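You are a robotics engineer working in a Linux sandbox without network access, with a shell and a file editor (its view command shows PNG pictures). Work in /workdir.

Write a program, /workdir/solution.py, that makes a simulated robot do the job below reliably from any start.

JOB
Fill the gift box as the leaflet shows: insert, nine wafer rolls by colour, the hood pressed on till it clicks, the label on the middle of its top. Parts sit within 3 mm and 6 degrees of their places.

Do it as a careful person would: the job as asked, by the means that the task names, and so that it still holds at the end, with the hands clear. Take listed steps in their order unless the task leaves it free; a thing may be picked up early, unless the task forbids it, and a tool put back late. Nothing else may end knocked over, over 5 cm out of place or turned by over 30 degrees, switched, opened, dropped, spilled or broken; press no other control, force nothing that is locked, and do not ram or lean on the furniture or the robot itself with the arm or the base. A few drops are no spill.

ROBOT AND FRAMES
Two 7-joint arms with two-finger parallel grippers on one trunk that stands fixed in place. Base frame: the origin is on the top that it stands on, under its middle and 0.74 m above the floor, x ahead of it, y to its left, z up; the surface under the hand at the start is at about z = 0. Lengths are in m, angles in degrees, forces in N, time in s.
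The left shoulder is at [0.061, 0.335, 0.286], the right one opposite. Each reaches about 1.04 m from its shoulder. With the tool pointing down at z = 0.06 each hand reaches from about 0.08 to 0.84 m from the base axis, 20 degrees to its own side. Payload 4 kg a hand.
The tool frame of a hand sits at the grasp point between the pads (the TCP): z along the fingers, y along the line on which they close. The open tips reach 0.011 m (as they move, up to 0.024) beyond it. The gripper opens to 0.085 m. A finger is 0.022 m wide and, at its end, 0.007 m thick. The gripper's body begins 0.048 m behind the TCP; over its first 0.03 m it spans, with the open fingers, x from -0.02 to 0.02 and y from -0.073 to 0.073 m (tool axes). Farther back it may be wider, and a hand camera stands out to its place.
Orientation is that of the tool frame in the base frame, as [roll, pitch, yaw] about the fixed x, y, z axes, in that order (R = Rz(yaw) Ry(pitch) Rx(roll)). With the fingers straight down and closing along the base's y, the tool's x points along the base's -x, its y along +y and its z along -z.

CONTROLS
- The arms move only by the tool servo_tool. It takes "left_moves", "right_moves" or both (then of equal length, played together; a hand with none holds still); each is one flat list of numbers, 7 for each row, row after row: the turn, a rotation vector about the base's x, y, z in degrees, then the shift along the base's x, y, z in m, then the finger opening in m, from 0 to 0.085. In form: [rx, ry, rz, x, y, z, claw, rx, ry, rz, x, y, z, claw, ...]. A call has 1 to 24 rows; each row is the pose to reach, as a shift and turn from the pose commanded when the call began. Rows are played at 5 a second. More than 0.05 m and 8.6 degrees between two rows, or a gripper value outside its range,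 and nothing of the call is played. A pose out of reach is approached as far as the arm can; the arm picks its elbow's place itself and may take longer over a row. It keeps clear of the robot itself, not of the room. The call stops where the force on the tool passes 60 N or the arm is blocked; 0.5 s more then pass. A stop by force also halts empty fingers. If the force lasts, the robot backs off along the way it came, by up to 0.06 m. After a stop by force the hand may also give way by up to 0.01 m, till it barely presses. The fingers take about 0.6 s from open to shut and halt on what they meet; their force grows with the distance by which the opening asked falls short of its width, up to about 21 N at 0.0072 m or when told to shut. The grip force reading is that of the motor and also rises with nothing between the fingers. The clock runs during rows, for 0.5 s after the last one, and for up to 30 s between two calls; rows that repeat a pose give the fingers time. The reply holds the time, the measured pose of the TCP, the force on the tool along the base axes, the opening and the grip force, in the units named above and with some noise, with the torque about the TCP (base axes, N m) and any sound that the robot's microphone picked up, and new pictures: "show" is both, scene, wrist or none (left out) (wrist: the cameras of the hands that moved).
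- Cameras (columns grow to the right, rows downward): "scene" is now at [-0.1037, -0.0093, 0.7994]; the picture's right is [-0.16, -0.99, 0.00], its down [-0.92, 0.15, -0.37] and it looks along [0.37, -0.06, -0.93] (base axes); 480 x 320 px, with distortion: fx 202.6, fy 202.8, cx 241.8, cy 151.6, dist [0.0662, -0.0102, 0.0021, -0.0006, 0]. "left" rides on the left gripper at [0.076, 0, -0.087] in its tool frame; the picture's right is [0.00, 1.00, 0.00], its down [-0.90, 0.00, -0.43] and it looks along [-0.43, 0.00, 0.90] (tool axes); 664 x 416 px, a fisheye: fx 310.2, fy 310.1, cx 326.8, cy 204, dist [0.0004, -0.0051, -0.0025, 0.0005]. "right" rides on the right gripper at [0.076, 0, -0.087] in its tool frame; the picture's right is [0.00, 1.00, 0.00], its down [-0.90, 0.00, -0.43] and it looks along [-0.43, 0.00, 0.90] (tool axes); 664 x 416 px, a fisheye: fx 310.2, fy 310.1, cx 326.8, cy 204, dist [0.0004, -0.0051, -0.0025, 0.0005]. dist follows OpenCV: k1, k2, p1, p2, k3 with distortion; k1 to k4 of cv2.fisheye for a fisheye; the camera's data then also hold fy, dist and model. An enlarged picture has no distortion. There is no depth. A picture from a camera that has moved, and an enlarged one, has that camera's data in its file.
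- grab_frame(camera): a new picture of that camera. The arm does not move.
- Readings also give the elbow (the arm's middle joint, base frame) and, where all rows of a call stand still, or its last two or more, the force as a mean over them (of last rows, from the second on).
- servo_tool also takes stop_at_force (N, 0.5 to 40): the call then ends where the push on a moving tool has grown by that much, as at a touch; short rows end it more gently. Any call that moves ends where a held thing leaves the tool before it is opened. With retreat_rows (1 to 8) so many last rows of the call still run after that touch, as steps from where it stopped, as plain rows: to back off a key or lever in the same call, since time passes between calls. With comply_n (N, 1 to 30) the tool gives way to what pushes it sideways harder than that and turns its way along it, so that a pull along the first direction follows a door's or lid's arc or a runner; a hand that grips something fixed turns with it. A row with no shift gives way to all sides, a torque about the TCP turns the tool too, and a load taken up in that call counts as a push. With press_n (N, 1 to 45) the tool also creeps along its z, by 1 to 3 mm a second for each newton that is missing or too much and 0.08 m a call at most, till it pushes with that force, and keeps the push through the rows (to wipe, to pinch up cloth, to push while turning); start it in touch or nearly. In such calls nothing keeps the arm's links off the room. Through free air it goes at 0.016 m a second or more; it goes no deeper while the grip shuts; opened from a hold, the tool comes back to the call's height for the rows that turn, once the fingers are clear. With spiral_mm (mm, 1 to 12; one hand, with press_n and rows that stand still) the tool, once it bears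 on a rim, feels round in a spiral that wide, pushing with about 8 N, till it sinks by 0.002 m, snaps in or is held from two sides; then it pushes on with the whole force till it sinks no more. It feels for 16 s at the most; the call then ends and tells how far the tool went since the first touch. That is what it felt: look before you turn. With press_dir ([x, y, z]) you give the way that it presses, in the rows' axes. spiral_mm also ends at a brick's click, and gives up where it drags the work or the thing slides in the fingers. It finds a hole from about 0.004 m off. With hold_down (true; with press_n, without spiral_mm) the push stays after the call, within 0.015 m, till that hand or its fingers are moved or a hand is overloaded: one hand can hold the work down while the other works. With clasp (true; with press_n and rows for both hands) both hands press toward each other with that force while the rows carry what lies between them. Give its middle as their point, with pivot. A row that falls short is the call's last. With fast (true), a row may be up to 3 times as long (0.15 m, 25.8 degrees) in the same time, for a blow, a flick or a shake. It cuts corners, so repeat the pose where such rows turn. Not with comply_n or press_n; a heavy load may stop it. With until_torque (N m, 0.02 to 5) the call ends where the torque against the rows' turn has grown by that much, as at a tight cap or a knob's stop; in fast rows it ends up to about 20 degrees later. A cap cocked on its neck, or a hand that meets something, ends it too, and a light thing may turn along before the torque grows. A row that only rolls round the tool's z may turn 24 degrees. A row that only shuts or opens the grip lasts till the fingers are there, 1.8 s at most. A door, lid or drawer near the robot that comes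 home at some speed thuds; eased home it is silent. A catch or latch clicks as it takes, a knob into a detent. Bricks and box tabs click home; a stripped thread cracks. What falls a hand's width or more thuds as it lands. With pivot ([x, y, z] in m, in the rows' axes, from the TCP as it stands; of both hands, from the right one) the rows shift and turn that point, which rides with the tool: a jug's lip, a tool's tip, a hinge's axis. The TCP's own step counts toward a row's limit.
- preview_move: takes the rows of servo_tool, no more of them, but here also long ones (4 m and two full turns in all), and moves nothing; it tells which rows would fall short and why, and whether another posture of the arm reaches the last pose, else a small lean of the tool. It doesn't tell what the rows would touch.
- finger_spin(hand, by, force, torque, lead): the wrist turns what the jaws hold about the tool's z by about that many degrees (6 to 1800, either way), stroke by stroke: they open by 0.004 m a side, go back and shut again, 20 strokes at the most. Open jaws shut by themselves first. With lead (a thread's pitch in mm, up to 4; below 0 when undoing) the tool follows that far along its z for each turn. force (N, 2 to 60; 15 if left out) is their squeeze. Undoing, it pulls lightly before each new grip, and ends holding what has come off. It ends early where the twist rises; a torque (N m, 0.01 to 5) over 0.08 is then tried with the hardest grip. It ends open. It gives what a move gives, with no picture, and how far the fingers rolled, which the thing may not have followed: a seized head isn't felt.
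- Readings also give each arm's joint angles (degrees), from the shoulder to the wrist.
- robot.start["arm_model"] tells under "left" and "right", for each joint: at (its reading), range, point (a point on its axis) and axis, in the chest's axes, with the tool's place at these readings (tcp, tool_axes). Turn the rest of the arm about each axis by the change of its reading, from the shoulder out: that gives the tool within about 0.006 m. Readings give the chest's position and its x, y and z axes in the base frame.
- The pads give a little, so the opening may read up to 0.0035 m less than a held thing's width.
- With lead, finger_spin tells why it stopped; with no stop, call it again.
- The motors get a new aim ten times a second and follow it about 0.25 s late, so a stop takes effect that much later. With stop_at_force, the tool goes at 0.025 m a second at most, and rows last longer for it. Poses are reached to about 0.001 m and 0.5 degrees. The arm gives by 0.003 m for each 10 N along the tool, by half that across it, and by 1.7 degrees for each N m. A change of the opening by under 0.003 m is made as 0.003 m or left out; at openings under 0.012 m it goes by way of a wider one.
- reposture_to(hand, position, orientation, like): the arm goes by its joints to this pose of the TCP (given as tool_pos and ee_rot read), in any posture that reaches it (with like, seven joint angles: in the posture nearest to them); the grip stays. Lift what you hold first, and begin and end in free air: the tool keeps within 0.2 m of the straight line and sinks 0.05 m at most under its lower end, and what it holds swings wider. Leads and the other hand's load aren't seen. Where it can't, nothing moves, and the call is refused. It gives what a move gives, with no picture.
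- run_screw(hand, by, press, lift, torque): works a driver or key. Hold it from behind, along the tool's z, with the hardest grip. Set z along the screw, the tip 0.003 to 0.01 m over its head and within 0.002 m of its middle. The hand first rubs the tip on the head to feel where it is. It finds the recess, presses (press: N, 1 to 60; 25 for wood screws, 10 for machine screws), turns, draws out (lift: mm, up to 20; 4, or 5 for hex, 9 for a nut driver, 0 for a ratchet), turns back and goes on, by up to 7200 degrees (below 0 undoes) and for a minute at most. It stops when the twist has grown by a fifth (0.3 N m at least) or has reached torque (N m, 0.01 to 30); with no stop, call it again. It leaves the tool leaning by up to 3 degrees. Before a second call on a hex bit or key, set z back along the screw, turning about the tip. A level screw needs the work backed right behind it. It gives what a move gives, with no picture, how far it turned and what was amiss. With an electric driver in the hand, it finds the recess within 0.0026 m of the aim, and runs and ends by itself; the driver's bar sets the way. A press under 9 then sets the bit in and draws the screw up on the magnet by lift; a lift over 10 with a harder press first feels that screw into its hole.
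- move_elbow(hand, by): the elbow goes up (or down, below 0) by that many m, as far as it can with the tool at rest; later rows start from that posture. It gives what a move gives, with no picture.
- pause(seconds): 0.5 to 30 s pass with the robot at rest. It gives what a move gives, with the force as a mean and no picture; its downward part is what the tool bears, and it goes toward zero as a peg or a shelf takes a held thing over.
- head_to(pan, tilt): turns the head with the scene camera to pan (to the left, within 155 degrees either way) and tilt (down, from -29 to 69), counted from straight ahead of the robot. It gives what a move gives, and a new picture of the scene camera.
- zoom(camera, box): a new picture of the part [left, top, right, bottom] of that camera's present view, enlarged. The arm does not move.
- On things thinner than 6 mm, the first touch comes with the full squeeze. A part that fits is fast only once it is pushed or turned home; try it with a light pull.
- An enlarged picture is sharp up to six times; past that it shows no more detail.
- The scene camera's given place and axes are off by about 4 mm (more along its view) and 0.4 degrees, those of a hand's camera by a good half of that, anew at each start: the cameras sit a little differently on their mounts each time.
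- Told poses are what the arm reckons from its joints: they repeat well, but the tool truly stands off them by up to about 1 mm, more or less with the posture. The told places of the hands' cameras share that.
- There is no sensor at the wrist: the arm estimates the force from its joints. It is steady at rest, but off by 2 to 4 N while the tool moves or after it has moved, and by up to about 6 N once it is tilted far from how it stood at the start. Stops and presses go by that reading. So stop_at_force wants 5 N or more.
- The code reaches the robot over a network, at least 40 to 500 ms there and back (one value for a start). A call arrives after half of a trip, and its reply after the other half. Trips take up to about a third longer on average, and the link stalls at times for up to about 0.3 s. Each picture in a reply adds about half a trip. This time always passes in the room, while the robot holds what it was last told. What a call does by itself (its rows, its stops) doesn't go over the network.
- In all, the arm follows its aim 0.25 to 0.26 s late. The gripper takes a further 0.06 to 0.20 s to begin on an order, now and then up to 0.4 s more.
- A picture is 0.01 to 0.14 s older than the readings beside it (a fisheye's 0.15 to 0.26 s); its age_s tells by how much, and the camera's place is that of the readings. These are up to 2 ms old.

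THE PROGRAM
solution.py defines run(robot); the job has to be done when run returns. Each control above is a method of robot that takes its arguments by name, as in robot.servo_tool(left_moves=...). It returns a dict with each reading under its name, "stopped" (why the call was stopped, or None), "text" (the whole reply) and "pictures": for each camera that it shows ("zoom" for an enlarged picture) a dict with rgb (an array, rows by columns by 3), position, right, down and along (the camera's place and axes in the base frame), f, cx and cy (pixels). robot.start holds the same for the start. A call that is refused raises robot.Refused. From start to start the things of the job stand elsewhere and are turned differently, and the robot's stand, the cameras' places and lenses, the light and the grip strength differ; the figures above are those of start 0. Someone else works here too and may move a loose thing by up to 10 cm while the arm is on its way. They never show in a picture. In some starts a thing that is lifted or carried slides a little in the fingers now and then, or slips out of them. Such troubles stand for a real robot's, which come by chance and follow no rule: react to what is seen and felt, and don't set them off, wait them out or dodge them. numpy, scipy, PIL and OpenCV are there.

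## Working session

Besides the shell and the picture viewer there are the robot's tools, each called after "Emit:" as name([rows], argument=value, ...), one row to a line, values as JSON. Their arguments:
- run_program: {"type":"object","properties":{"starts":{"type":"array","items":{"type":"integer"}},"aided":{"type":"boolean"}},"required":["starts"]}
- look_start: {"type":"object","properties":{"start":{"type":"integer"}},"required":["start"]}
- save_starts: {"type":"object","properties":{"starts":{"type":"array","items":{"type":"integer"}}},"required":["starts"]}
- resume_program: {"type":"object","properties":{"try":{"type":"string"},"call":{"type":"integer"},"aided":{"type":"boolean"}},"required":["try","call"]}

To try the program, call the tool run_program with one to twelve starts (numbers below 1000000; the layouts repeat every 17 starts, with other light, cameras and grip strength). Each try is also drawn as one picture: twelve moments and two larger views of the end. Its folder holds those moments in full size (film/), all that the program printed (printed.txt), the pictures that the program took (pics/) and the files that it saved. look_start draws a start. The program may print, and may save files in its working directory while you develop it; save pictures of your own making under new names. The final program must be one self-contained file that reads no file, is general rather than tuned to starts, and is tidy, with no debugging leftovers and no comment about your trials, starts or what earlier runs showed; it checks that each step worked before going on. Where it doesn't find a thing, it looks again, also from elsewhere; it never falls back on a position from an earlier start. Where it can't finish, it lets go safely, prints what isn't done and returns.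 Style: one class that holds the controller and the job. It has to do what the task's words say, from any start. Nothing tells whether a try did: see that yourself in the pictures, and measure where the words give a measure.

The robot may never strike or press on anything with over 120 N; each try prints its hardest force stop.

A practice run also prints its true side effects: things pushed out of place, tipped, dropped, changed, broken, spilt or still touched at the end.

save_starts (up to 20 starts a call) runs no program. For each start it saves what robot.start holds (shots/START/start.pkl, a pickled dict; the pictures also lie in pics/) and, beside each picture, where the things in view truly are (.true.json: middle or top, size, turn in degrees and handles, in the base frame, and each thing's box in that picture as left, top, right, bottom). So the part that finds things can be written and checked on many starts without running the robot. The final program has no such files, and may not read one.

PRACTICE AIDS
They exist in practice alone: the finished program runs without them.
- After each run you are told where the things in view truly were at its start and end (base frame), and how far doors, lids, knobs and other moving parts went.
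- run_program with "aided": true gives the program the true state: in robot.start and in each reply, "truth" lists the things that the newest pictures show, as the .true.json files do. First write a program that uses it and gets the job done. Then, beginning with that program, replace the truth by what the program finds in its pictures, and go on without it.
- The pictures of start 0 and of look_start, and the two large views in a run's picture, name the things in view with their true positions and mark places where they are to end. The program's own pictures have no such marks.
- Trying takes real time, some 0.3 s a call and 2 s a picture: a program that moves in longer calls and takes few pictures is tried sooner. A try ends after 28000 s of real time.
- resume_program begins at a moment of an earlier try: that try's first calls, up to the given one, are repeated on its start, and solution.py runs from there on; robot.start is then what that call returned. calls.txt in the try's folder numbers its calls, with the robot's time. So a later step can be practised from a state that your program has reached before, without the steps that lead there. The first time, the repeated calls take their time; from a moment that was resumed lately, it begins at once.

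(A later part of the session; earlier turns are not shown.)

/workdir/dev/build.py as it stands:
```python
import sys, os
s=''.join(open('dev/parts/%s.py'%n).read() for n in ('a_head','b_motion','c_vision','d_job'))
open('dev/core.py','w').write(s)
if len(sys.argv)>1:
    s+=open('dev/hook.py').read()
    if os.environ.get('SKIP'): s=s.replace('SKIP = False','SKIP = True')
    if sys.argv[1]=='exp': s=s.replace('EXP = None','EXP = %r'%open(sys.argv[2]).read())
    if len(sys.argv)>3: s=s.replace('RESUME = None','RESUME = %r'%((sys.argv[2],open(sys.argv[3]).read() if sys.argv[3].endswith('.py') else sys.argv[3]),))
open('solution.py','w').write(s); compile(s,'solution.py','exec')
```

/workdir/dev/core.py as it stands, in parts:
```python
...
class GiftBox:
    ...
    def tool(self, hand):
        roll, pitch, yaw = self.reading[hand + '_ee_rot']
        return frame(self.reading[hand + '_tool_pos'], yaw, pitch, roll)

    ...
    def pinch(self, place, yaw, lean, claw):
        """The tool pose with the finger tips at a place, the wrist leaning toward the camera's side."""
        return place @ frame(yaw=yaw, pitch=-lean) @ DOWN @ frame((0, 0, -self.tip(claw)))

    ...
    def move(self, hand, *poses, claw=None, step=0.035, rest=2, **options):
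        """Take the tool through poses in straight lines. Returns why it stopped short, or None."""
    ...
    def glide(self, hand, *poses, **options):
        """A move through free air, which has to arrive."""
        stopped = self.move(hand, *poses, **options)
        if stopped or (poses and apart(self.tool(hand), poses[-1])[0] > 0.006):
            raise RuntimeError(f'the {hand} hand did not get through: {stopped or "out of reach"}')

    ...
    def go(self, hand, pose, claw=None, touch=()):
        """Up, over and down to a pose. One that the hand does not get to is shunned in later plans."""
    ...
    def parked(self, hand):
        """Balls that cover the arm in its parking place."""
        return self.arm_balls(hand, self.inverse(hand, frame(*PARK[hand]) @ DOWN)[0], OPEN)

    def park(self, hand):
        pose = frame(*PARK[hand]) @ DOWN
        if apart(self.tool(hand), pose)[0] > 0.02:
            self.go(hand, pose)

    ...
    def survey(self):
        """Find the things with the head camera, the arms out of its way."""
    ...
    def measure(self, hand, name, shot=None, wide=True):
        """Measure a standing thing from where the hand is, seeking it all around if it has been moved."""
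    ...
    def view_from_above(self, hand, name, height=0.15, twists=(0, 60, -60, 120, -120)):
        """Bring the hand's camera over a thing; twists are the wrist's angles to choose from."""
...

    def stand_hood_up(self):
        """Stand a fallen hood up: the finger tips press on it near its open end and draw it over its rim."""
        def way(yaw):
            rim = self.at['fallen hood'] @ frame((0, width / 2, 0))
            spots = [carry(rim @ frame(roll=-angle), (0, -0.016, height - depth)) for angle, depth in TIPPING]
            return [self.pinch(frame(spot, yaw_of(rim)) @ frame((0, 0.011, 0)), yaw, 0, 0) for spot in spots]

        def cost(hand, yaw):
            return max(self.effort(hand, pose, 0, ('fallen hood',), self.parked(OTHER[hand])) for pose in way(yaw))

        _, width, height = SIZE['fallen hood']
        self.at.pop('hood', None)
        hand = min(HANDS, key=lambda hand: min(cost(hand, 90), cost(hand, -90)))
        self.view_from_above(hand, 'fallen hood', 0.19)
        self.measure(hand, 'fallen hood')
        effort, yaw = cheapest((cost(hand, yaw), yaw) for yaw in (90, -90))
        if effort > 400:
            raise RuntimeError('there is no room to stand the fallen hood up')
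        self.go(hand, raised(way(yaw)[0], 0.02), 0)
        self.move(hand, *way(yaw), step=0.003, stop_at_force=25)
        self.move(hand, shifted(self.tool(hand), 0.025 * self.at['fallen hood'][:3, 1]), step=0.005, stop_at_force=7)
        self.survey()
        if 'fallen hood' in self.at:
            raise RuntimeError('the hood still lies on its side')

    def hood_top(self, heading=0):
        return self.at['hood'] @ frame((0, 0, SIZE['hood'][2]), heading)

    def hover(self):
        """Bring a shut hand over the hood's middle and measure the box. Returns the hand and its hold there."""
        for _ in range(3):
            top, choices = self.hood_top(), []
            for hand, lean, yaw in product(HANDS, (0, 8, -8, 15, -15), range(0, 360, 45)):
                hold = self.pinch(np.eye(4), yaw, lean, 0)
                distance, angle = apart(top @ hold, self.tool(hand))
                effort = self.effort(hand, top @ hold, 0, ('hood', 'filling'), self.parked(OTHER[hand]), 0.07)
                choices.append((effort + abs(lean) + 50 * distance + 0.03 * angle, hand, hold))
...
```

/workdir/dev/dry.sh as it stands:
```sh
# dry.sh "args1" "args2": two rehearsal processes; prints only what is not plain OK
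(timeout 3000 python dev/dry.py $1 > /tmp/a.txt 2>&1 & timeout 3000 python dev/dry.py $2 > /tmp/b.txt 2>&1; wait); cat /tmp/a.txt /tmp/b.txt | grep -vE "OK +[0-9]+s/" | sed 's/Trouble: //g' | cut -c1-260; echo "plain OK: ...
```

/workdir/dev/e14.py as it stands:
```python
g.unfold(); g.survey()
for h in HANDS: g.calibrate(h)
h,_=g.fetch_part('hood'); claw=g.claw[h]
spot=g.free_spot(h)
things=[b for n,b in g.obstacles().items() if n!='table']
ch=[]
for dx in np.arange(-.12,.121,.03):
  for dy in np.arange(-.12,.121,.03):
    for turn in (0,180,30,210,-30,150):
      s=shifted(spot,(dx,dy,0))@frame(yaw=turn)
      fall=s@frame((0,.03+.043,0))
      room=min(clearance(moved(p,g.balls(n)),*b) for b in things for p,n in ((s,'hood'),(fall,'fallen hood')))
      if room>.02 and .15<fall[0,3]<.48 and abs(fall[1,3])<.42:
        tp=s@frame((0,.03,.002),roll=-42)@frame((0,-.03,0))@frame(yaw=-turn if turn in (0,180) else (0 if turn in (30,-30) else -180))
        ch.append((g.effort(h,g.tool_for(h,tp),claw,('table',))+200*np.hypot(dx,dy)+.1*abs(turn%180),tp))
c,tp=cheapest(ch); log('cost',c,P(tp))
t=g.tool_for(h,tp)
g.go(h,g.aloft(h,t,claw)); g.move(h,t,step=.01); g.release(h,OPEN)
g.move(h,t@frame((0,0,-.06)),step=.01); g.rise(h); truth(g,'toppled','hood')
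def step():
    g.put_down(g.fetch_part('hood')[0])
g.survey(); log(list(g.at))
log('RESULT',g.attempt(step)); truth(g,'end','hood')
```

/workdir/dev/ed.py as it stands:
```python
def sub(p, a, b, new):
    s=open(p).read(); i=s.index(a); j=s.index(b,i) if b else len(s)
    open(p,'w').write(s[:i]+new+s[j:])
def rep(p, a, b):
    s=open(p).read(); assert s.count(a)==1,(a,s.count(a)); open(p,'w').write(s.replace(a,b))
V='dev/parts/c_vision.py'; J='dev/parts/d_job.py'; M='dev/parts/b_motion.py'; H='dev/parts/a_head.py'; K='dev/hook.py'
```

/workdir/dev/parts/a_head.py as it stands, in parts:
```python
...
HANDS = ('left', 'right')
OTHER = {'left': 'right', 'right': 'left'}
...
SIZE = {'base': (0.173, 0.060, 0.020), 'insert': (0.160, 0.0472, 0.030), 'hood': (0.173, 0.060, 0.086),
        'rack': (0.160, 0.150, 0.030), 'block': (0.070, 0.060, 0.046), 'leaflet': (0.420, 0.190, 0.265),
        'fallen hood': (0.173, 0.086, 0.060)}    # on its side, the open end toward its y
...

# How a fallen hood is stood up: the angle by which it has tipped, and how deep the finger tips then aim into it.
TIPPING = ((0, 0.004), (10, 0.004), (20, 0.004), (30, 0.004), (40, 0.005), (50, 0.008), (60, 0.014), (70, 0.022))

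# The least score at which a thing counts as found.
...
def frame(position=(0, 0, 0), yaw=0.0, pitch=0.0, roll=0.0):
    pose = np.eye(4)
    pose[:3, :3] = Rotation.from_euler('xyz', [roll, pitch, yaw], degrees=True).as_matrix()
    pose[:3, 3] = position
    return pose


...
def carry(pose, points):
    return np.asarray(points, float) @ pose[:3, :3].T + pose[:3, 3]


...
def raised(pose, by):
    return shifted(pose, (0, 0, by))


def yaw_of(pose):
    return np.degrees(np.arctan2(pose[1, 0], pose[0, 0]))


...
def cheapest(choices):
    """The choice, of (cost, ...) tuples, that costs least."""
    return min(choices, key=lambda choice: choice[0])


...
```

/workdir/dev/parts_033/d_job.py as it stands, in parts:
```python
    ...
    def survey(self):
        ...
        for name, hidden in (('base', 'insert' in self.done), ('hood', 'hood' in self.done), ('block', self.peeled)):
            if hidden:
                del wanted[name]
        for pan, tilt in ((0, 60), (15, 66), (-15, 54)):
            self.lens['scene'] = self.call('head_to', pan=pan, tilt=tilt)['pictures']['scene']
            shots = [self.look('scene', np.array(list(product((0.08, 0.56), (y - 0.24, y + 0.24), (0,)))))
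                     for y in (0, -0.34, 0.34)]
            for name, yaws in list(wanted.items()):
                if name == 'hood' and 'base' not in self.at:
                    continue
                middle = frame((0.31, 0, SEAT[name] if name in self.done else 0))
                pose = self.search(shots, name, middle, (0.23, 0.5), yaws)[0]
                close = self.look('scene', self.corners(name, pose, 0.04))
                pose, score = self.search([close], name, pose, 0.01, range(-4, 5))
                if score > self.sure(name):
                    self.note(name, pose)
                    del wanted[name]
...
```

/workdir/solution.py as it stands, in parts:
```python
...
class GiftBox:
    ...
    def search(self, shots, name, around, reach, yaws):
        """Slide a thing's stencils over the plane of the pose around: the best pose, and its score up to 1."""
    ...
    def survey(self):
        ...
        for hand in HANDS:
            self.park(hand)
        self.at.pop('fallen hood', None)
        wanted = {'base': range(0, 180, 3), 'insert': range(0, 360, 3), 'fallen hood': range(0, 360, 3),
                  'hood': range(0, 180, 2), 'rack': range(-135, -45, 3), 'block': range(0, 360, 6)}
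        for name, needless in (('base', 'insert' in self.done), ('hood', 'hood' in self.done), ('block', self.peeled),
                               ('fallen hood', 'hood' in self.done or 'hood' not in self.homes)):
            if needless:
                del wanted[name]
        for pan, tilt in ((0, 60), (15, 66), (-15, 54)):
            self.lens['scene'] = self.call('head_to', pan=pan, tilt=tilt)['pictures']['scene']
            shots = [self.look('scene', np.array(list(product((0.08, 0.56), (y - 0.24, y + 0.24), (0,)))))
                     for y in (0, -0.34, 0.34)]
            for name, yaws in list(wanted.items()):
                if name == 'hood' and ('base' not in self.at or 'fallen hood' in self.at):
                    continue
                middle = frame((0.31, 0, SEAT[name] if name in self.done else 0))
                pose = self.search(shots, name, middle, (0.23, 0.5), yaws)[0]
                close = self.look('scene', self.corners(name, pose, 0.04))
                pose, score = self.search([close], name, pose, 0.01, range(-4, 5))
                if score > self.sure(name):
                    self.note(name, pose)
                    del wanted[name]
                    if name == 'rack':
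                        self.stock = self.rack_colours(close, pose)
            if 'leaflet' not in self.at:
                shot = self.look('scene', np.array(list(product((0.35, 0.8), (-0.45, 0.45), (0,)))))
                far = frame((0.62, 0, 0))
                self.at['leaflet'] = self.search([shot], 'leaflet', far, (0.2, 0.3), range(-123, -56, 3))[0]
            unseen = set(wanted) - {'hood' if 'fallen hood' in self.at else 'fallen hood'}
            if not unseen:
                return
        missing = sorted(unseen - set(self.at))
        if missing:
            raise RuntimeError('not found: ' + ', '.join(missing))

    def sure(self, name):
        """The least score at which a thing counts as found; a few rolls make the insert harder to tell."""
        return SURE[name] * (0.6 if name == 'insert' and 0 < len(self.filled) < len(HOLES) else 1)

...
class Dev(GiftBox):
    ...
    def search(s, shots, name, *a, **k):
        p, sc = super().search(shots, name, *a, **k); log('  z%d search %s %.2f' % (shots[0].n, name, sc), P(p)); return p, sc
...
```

```bash
cd /workdir && grep -e '^@' -e Error -e STOP $(ls -d runs/0*_start* | tail -1)/log.txt | cut -c1-300
```

```text
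@ flick 0.022 (10, 30, 60) 0.002 UP [-1. 28.] yaw 1 None
@ flick 0.022 (20, 60) 0.001 UP [ 0. 30.] yaw 0 None
@ flick 0.022 (10, 25, 45, 65) 0.002 UP [-1. 22.] yaw 1 None
@ flick 0.022 (10, 30, 60) 0.004 UP [-1. 25.] yaw 0 None
@ flick 0.016 (10, 30, 60) 0.002 UP [ 1. 23.] yaw -1 None
@ flick 0.016 (20, 60) 0.001 UP [-0. 26.] yaw 1 None
@ flick 0.016 (10, 25, 45, 65) 0.002 UP [-1. 20.] yaw 0 None
@ flick 0.016 (10, 30, 60) 0.004 UP [-1. 22.] yaw 1 None
```

```bash
cd /workdir && cat > /tmp/ed3.py <<'EOF'
exec(open('dev/ed.py').read())
sub(H,"# How a fallen hood is stood up","# The least score","")
sub(J,"    def stand_hood_up(self):","    def hood_top(self",'''    def stand_hood_up(self):
        """Stand a fallen hood up: the finger tips press on it near its open end and draw it over its rim.

        The stroke is brisk, since the rim loses its hold on the table a little before the hood tips over.
        """
        def stroke(yaw):
            rim = self.at['fallen hood'] @ frame((0, width / 2, 0))
            spots = [carry(rim @ frame(roll=-angle), (0, -0.02, height)) for angle in (0, 20, 60)]
            spots.append(spots[-1] + 0.04 * rim[:3, 1])
            return [self.pinch(frame(spot, yaw_of(rim)) @ frame((0, 0.011, 0)), yaw, 0, 0) for spot in spots]

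        def cost(hand, yaw):
            return max(self.effort(hand, pose, 0, ('fallen hood',), self.parked(OTHER[hand])) for pose in stroke(yaw))

        _, width, height = SIZE['fallen hood']
        self.at.pop('hood', None)
        hand = min(HANDS, key=lambda hand: norm(self.arm[hand].shoulder - self.at['fallen hood'][:3, 3]))
        self.view_from_above(hand, 'fallen hood', 0.19)
        self.measure(hand, 'fallen hood')
        effort, hand, yaw = cheapest((cost(hand, yaw), hand, yaw) for hand, yaw in product(HANDS, (90, -90)))
        if effort > 400:
            raise RuntimeError('there is no room to stand the fallen hood up')
        start, *way = stroke(yaw)
        self.park(OTHER[hand])
        self.go(hand, raised(start, 0.02), 0)
        self.move(hand, raised(start, 0.002), step=0.005, stop_at_force=7)
        self.move(hand, rest=6, press_n=5, press_dir=[0, 0, -1])
        above = (self.tool(hand) - start)[2, 3]
        if abs(above) > 0.004:
            raise RuntimeError('the fallen hood does not lie flat')
        self.glide(hand, *[raised(pose, above - 0.0015) for pose in way], step=0.049, rest=4)
        self.survey()
        if 'fallen hood' in self.at:
            raise RuntimeError('the hood still lies on its side')

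''')
EOF
python /tmp/ed3.py; python dev/build.py exp dev/e14.py; sed -n 44,50p dev/parts/a_head.py
```

```text
LABEL_TILT = 20                                  # the fingers hold the label at this angle to the level
LABEL_FOLD = 0.008                               # it bends so far from its middle
LABEL_DROOP = 0.0024                             # and hangs about so far under the fingers' plane

# The least score at which a thing counts as found.
SURE = {'base': 0.55, 'insert': 0.5, 'hood': 0.35, 'fallen hood': 0.55, 'rack': 0.6, 'block': 0.55}
```

Emit:
run_program(starts=[1,5,8,12], aided=true)

```text
start 1: the program ran to its end; ended at 238 s after 116 calls; force stops 0; side effects: none; picture: runs/077_start1/film.png
truly, at the start (base frame, m): gift box base middle [0.293, -0.139, 0.01], turned 40.0 degrees; holed insert middle [0.23, 0.103, 0.015], turned -94.0 degrees; pink wafer roll middle [0.265, -0.268, 0.048], turned -90.0 degrees; pink wafer roll middle [0.265, -0.32, 0.048], turned -90.0 degrees; pink wafer roll middle [0.265, -0.372, 0.048], turned -90.0 degrees; pink wafer roll middle [0.315, -0.268, 0.048], turned -90.0 degrees; chocolate wafer roll middle [0.315, -0.32, 0.048], turned -90.0 degrees; chocolate wafer roll middle [0.315, -0.372, 0.048], turned -90.0 degrees; green wafer roll middle [0.365, -0.268, 0.048], turned -90.0 degrees; green wafer roll middle [0.365, -0.32, 0.048], turned -90.0 degrees; green wafer roll middle [0.365, -0.372, 0.048], turned -90.0 degrees; gift label middle [0.42, -0.031, 0.046], turned -89.0 degrees; clear hood middle [0.376, 0.118, 0.043], turned -70.0 degrees; label block middle [0.446, -0.031, 0.023], turned -89.0 degrees; leaflet middle [0.632, -0.025, 0.133], turned -90.0 degrees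; roll rack middle [0.315, -0.32, 0.015], turned -90.0 degrees
truly, at the end (base frame, m): gift box base middle [0.293, -0.139, 0.01], turned 40.0 degrees; holed insert middle [0.23, 0.103, 0.015], turned -94.0 degrees; pink wafer roll middle [0.265, -0.268, 0.048], turned -90.0 degrees; pink wafer roll middle [0.265, -0.32, 0.048], turned -90.0 degrees; pink wafer roll middle [0.265, -0.372, 0.048], turned -90.0 degrees; pink wafer roll middle [0.315, -0.268, 0.048], turned -90.0 degrees; chocolate wafer roll middle [0.315, -0.32, 0.048], turned -90.0 degrees; chocolate wafer roll middle [0.315, -0.372, 0.048], turned -90.0 degrees; green wafer roll middle [0.365, -0.268, 0.048], turned -90.0 degrees; green wafer roll middle [0.365, -0.32, 0.048], turned -90.0 degrees; green wafer roll middle [0.365, -0.372, 0.048], turned -90.0 degrees; gift label middle [0.42, -0.031, 0.046], turned -89.0 degrees; clear hood middle [0.431, 0.163, 0.043], turned -73.0 degrees; label block middle [0.446, -0.031, 0.023], turned -89.0 degrees; leaflet middle [0.632, -0.025, 0.133], turned -90.0 degrees; roll rack middle [0.315, -0.32, 0.015], turned -90.0 degrees
Trouble: the hood still lies on its side.

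start 5: the program ran to its end; ended at 267 s after 143 calls; force stops 0; side effects: none; picture: runs/077_start5/film.png
truly, at the start (base frame, m): gift box base middle [0.265, 0.066, 0.01], turned -173.0 degrees; holed insert middle [0.194, 0.294, 0.015], turned -105.0 degrees; pink wafer roll middle [0.215, -0.068, 0.048], turned -90.0 degrees; pink wafer roll middle [0.215, -0.12, 0.048], turned -90.0 degrees; pink wafer roll middle [0.215, -0.172, 0.048], turned -90.0 degrees; pink wafer roll middle [0.265, -0.068, 0.048], turned -90.0 degrees; chocolate wafer roll middle [0.265, -0.12, 0.048], turned -90.0 degrees; chocolate wafer roll middle [0.265, -0.172, 0.048], turned -90.0 degrees; green wafer roll middle [0.315, -0.068, 0.048], turned -90.0 degrees; green wafer roll middle [0.315, -0.12, 0.048], turned -90.0 degrees; green wafer roll middle [0.315, -0.172, 0.048], turned -90.0 degrees; gift label middle [0.382, 0.156, 0.046], turned -95.0 degrees; clear hood middle [0.336, 0.305, 0.043], turned 132.0 degrees; label block middle [0.408, 0.154, 0.023], turned -95.0 degrees; leaflet middle [0.562, 0.038, 0.133], turned -92.0 degrees; roll rack middle [0.265, -0.12, 0.015], turned -90.0 degrees
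truly, at the end (base frame, m): gift box base middle [0.265, 0.066, 0.01], turned -173.0 degrees; holed insert middle [0.194, 0.294, 0.015], turned -105.0 degrees; pink wafer roll middle [0.215, -0.068, 0.048], turned -90.0 degrees; pink wafer roll middle [0.215, -0.12, 0.048], turned -90.0 degrees; pink wafer roll middle [0.215, -0.172, 0.048], turned -90.0 degrees; pink wafer roll middle [0.265, -0.068, 0.048], turned -90.0 degrees; chocolate wafer roll middle [0.265, -0.12, 0.048], turned -90.0 degrees; chocolate wafer roll middle [0.265, -0.172, 0.048], turned -90.0 degrees; green wafer roll middle [0.315, -0.068, 0.048], turned -90.0 degrees; green wafer roll middle [0.315, -0.12, 0.048], turned -90.0 degrees; green wafer roll middle [0.315, -0.172, 0.048], turned -90.0 degrees; gift label middle [0.382, 0.156, 0.046], turned -95.0 degrees; clear hood middle [0.384, 0.392, 0.043], turned 162.0 degrees; label block middle [0.408, 0.154, 0.023], turned -95.0 degrees; tea towel middle [0.224, 0.67, 0.023], its own corners [[0.286, 0.771, 0.034], [0.172, 0.753, 0.001], [0.217, 0.622, 0.058], [0.32, 0.606, 0.005]], 26% lying open; leaflet middle [0.562, 0.038, 0.133], turned -92.0 degrees
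Trouble: the hood still lies on its side.

start 8: the program ran to its end; ended at 263 s after 109 calls; force stops 0; side effects: none; picture: runs/077_start8/film.png
truly, at the start (base frame, m): gift box base middle [0.241, 0.013, 0.01], turned 17.0 degrees; holed insert middle [0.204, 0.194, 0.015], turned 99.0 degrees; pink wafer roll middle [0.21, -0.166, 0.048], turned -94.0 degrees; pink wafer roll middle [0.206, -0.217, 0.048], turned -94.0 degrees; pink wafer roll middle [0.202, -0.269, 0.048], turned -94.0 degrees; pink wafer roll middle [0.26, -0.169, 0.048], turned -94.0 degrees; chocolate wafer roll middle [0.256, -0.221, 0.048], turned -94.0 degrees; chocolate wafer roll middle [0.252, -0.273, 0.048], turned -94.0 degrees; green wafer roll middle [0.31, -0.173, 0.048], turned -94.0 degrees; green wafer roll middle [0.306, -0.225, 0.048], turned -94.0 degrees; green wafer roll middle [0.302, -0.277, 0.048], turned -94.0 degrees; gift label middle [0.402, 0.039, 0.046], turned -85.0 degrees; clear hood middle [0.336, 0.245, 0.043], turned -88.0 degrees; leaflet middle [0.586, -0.023, 0.133], turned -90.0 degrees; label block middle [0.428, 0.041, 0.023], turned -85.0 degrees; roll rack middle [0.256, -0.221, 0.015], turned -94.0 degrees
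truly, at the end (base frame, m): gift box base middle [0.241, 0.013, 0.01], turned 17.0 degrees; holed insert middle [0.204, 0.194, 0.015], turned 99.0 degrees; pink wafer roll middle [0.21, -0.166, 0.048], turned -94.0 degrees; pink wafer roll middle [0.206, -0.217, 0.048], turned -94.0 degrees; pink wafer roll middle [0.202, -0.269, 0.048], turned -94.0 degrees; pink wafer roll middle [0.26, -0.169, 0.048], turned -94.0 degrees; chocolate wafer roll middle [0.256, -0.221, 0.048], turned -94.0 degrees; chocolate wafer roll middle [0.252, -0.273, 0.048], turned -94.0 degrees; green wafer roll middle [0.31, -0.173, 0.048], turned -94.0 degrees; green wafer roll middle [0.306, -0.225, 0.048], turned -94.0 degrees; green wafer roll middle [0.302, -0.277, 0.048], turned -94.0 degrees; gift label middle [0.402, 0.039, 0.046], turned -85.0 degrees; clear hood middle [0.341, 0.231, 0.043], turned -58.0 degrees; label block middle [0.428, 0.041, 0.023], turned -85.0 degrees; leaflet middle [0.586, -0.023, 0.133], turned -90.0 degrees; roll rack middle [0.256, -0.221, 0.015], turned -94.0 degrees

start 12: the program ran to its end; ended at 241 s after 108 calls; force stops 0; side effects: none; picture: runs/077_start12/film.png
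truly, at the start (base frame, m): gift box base middle [0.241, 0.054, 0.01], turned 10.0 degrees; holed insert middle [0.18, 0.302, 0.015], turned -87.0 degrees; pink wafer roll middle [0.215, -0.068, 0.048], turned -90.0 degrees; pink wafer roll middle [0.215, -0.12, 0.048], turned -90.0 degrees; pink wafer roll middle [0.215, -0.172, 0.048], turned -90.0 degrees; pink wafer roll middle [0.265, -0.068, 0.048], turned -90.0 degrees; chocolate wafer roll middle [0.265, -0.12, 0.048], turned -90.0 degrees; chocolate wafer roll middle [0.265, -0.172, 0.048], turned -90.0 degrees; green wafer roll middle [0.315, -0.068, 0.048], turned -90.0 degrees; green wafer roll middle [0.315, -0.12, 0.048], turned -90.0 degrees; green wafer roll middle [0.315, -0.172, 0.048], turned -90.0 degrees; gift label middle [0.387, 0.157, 0.046], turned -103.0 degrees; clear hood middle [0.334, 0.293, 0.043], turned -36.0 degrees; leaflet middle [0.585, 0.195, 0.133], turned -88.0 degrees; label block middle [0.412, 0.151, 0.023], turned -103.0 degrees; roll rack middle [0.265, -0.12, 0.015], turned -90.0 degrees
truly, at the end (base frame, m): gift box base middle [0.241, 0.054, 0.01], turned 10.0 degrees; holed insert middle [0.18, 0.302, 0.015], turned -87.0 degrees; pink wafer roll middle [0.215, -0.068, 0.048], turned -90.0 degrees; pink wafer roll middle [0.215, -0.12, 0.048], turned -90.0 degrees; pink wafer roll middle [0.215, -0.172, 0.048], turned -90.0 degrees; pink wafer roll middle [0.265, -0.068, 0.048], turned -90.0 degrees; chocolate wafer roll middle [0.265, -0.12, 0.048], turned -90.0 degrees; chocolate wafer roll middle [0.265, -0.172, 0.048], turned -90.0 degrees; green wafer roll middle [0.315, -0.068, 0.048], turned -90.0 degrees; green wafer roll middle [0.315, -0.12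, 0.048], turned -90.0 degrees; green wafer roll middle [0.315, -0.172, 0.048], turned -90.0 degrees; gift label middle [0.387, 0.157, 0.046], turned -103.0 degrees; clear hood middle [0.353, 0.321, 0.043], turned -6.0 degrees; label block middle [0.412, 0.151, 0.023], turned -103.0 degrees; leaflet middle [0.585, 0.195, 0.133], turned -88.0 degrees; tea towel middle [0.224, 0.67, 0.023], its own corners [[0.286, 0.771, 0.034], [0.172, 0.753, 0.001], [0.217, 0.622, 0.058], [0.32, 0.606, 0.005]], 26% lying open
```

```bash
cd /workdir && for d in runs/077_*; do echo $d; grep -e '^  T' -e RESULT -e 'search fallen' -e Error -e '^!' -e "press_n" $d/log.txt | cut -c1-130 | head -14; done
```

```text
runs/077_start1
  T toppled  hood [387, 142, 30] yaw -71.0 tilt 90 z [0, 60]
  z59 search fallen hood 0.53 [388.0 157.5 0.0|0.0 0.0 -72.0]
  z64 search fallen hood 0.65 [388.9 154.6 0.0|0.0 0.0 -71.0]
  z69 search fallen hood 0.74 [387.2 141.3 0.0|0.0 0.0 -71.0]
  #74 175s ser l [419.4, 152.6, 83.9] [179.7, 0.0, -160.8] F [0.8, -0.7, 4.6] g 0.0 10.5 {'press_n': 5, 'press_dir': [0, 0, -1]}  
  z80 search fallen hood 0.39 [469.0 169.5 0.0|0.0 0.0 108.0]
  z85 search fallen hood 0.55 [469.0 169.5 0.0|0.0 0.0 108.0]
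  z90 search fallen hood 0.39 [469.0 169.5 0.0|0.0 0.0 108.0]
  z95 search fallen hood 0.55 [469.0 169.5 0.0|0.0 0.0 108.0]
RESULT True
  T end  hood [431, 163, 43] yaw -73.0 tilt 0 z [0, 86]
runs/077_start12
  T toppled  hood [360, 391, 30] yaw -6.0 tilt 90 z [0, 60]
  z61 search fallen hood 0.91 [370.0 400.5 0.0|0.0 0.0 174.0]
  z66 search fallen hood 0.93 [368.5 400.7 0.0|0.0 0.0 174.0]
  z71 search fallen hood 0.78 [360.0 391.0 0.0|0.0 0.0 174.0]
  #76 188s ser l [356.5, 357.1, 83.8] [179.9, -0.1, -95.6] F [-1.8, 0.1, 5.5] g 0.0 21.3 {'press_n': 5, 'press_dir': [0, 0, -1]}  
  z82 search fallen hood 0.46 [364.0 340.5 0.0|0.0 0.0 174.0]
  z87 search fallen hood 0.48 [362.5 340.7 0.0|0.0 0.0 175.0]
RESULT True
  T end  hood [353, 321, 43] yaw -6.0 tilt 0 z [0, 86]
runs/077_start5
  T toppled  hood [361, 323, 30] yaw 163.0 tilt 90 z [0, 60]
  z64 search fallen hood 0.65 [356.5 324.0 0.0|0.0 0.0 -18.0]
  z69 search fallen hood 0.73 [359.4 323.1 0.0|0.0 0.0 -17.0]
  z74 search fallen hood 0.60 [361.2 324.1 0.0|0.0 0.0 -17.0]
  #79 177s ser l [371.2, 357.2, 83.6] [180.0, 0.0, -106.7] F [-2.9, -0.5, 3.4] g 0.0 23.7 {'press_n': 5, 'press_dir': [0, 0, -1]} 
  z85 search fallen hood 0.65 [356.5 324.0 0.0|0.0 0.0 -18.0]
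  z90 search fallen hood 0.73 [359.4 323.1 0.0|0.0 0.0 -17.0]
  z95 search fallen hood 0.65 [356.5 324.0 0.0|0.0 0.0 -18.0]
  z100 search fallen hood 0.73 [359.4 323.1 0.0|0.0 0.0 -17.0]
  z106 search fallen hood 0.62 [361.2 324.1 0.0|0.0 0.0 -17.0]
  #111 218s ser l [371.0, 356.5, 83.6] [-179.6, 0.0, -107.4] F [-2.4, -0.6, 4.9] g 0.0 18.7 {'press_n': 5, 'press_dir': [0, 0, -1]
  z117 search fallen hood 0.42 [497.5 -109.5 0.0|0.0 0.0 168.0]
  z122 search fallen hood 0.41 [492.8 -110.0 0.0|0.0 0.0 169.0]
RESULT True
runs/077_start8
  T toppled  hood [385, 278, 30] yaw -57.0 tilt 90 z [0, 60]
  z61 search fallen hood 0.81 [389.5 276.0 0.0|0.0 0.0 123.0]
  z66 search fallen hood 0.82 [389.5 276.0 0.0|0.0 0.0 123.0]
  z71 search fallen hood 0.73 [385.4 276.9 0.0|0.0 0.0 123.0]
  #78 197s ser r [357.3, 258.5, 83.1] [-179.8, -0.1, -146.6] F [-1.0, -2.1, 5.6] g 0.0 10.3 {'press_n': 5, 'press_dir': [0, 0, -1]
  z84 search fallen hood 0.40 [512.5 -118.5 0.0|0.0 0.0 90.0]
  z89 search fallen hood 0.41 [512.5 -120.0 0.0|0.0 0.0 89.0]
RESULT True
  T end  hood [341, 231, 43] yaw -58.0 tilt 0 z [0, 86]
```

```bash
cd /workdir && grep -h 'search hood' runs/077_start1/log.txt | cut -c1-60 | head -8; for d in runs/05[012]_*; do grep -h 'search hood' $d/log.txt | sed -n 2p | awk '{printf "%s ", $4}'; done; echo
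cat > /tmp/ed4.py <<'EOF'
exec(open('dev/ed.py').read())
rep(J,"if name == 'hood' and ('base' not in self.at or 'fallen hood' in self.at):","if name == 'hood' and 'base' not in self.at:")
rep(J,"""                del wanted[name]
        for pan, tilt in""","""                del wanted[name]
        scores = dict.fromkeys(SURE, 0.0)
        for pan, tilt in""")
rep(J,"""                pose, score = self.search([close], name, pose, 0.01, range(-4, 5))
                if score > self.sure(name):""","""                pose, scores[name] = self.search([close], name, pose, 0.01, range(-4, 5))
                if scores[name] > self.sure(name):""")
rep(J,"""            unseen = set(wanted)""","""            if scores['hood'] > scores['fallen hood']:
                self.at.pop('fallen hood', None)
            unseen = set(wanted)""")
rep(J,"self.go(hand, raised(start, 0.02), 0)","self.go(hand, raised(start, 0.04), 0)")
rep(J,"""        self.move(hand, raised(start, 0.002), step=0.005, stop_at_force=7)
        self.move(hand, rest=6, press_n=5""","""        self.glide(hand, raised(start, 0.002), step=0.005, stop_at_force=10)
        self.move(hand, rest=6, press_n=6""")
EOF
python /tmp/ed4.py; python dev/build.py; sed -n '/def survey/,/def sure/p' solution.py; awk 'length>120' solution.py
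```

```text
  z9 search hood 0.37 [380.5 121.5 0.0|0.0 0.0 110.0]
  z14 search hood 0.68 [381.0 120.1 0.0|0.0 0.0 110.0]
  z40 search hood 0.58 [375.4 118.0 0.0|0.0 0.0 110.0]
  z42 search hood 0.57 [376.1 117.4 0.0|0.0 0.0 109.8]
  z90 search hood 0.43 [457.0 166.5 0.0|0.0 0.0 108.0]
  z96 search hood 0.71 [457.0 166.5 0.0|0.0 0.0 108.0]
  z102 search hood 0.58 [451.8 163.2 0.0|0.0 0.0 108.0]
  z104 search hood 0.68 [451.4 163.4 0.0|0.0 0.0 107.2]
0.71 0.76 0.61 0.61 0.65 0.65 0.62 0.72 0.80 0.62 0.77 0.81 0.65 0.66 0.61 0.67 0.63 0.75 0.69 0.69 0.70 0.80 0.58 0.62 0.69 0.68 0.70 0.65 0.74 0.78 0.68 0.61 0.66 0.68 0.72 0.68 
    def survey(self):
        """Find the things with the head camera, the arms out of its way."""
        for hand in HANDS:
            self.park(hand)
        self.at.pop('fallen hood', None)
        wanted = {'base': range(0, 180, 3), 'insert': range(0, 360, 3), 'fallen hood': range(0, 360, 3),
                  'hood': range(0, 180, 2), 'rack': range(-135, -45, 3), 'block': range(0, 360, 6)}
        for name, needless in (('base', 'insert' in self.done), ('hood', 'hood' in self.done), ('block', self.peeled),
                               ('fallen hood', 'hood' in self.done or 'hood' not in self.homes)):
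            if needless:
                del wanted[name]
        scores = dict.fromkeys(SURE, 0.0)
        for pan, tilt in ((0, 60), (15, 66), (-15, 54)):
            self.lens['scene'] = self.call('head_to', pan=pan, tilt=tilt)['pictures']['scene']
            shots = [self.look('scene', np.array(list(product((0.08, 0.56), (y - 0.24, y + 0.24), (0,)))))
                     for y in (0, -0.34, 0.34)]
            for name, yaws in list(wanted.items()):
                if name == 'hood' and 'base' not in self.at:
                    continue
                middle = frame((0.31, 0, SEAT[name] if name in self.done else 0))
                pose = self.search(shots, name, middle, (0.23, 0.5), yaws)[0]
                close = self.look('scene', self.corners(name, pose, 0.04))
                pose, scores[name] = self.search([close], name, pose, 0.01, range(-4, 5))
                if scores[name] > self.sure(name):
                    self.note(name, pose)
                    del wanted[name]
                    if name == 'rack':
                        self.stock = self.rack_colours(close, pose)
            if 'leaflet' not in self.at:
                shot = self.look('scene', np.array(list(product((0.35, 0.8), (-0.45, 0.45), (0,)))))
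                far = frame((0.62, 0, 0))
                self.at['leaflet'] = self.search([shot], 'leaflet', far, (0.2, 0.3), range(-123, -56, 3))[0]
            if scores['hood'] > scores['fallen hood']:
                self.at.pop('fallen hood', None)
            unseen = set(wanted) - {'hood' if 'fallen hood' in self.at else 'fallen hood'}
            if not unseen:
                return
        missing = sorted(unseen - set(self.at))
        if missing:
            raise RuntimeError('not found: ' + ', '.join(missing))

    def sure(self, name):
```

```bash
cd /workdir && bash dev/dry.sh "0 1 2 3 4 5 6 7" "8 9 10 11 12 13 14 15 16" 2>&1 | tail -8 | cut -c1-200; python dev/build.py; python -m pyflakes solution.py 2>&1 | head
```

```text
plain OK: 17 of 17
python3.13: No module named pyflakes
```

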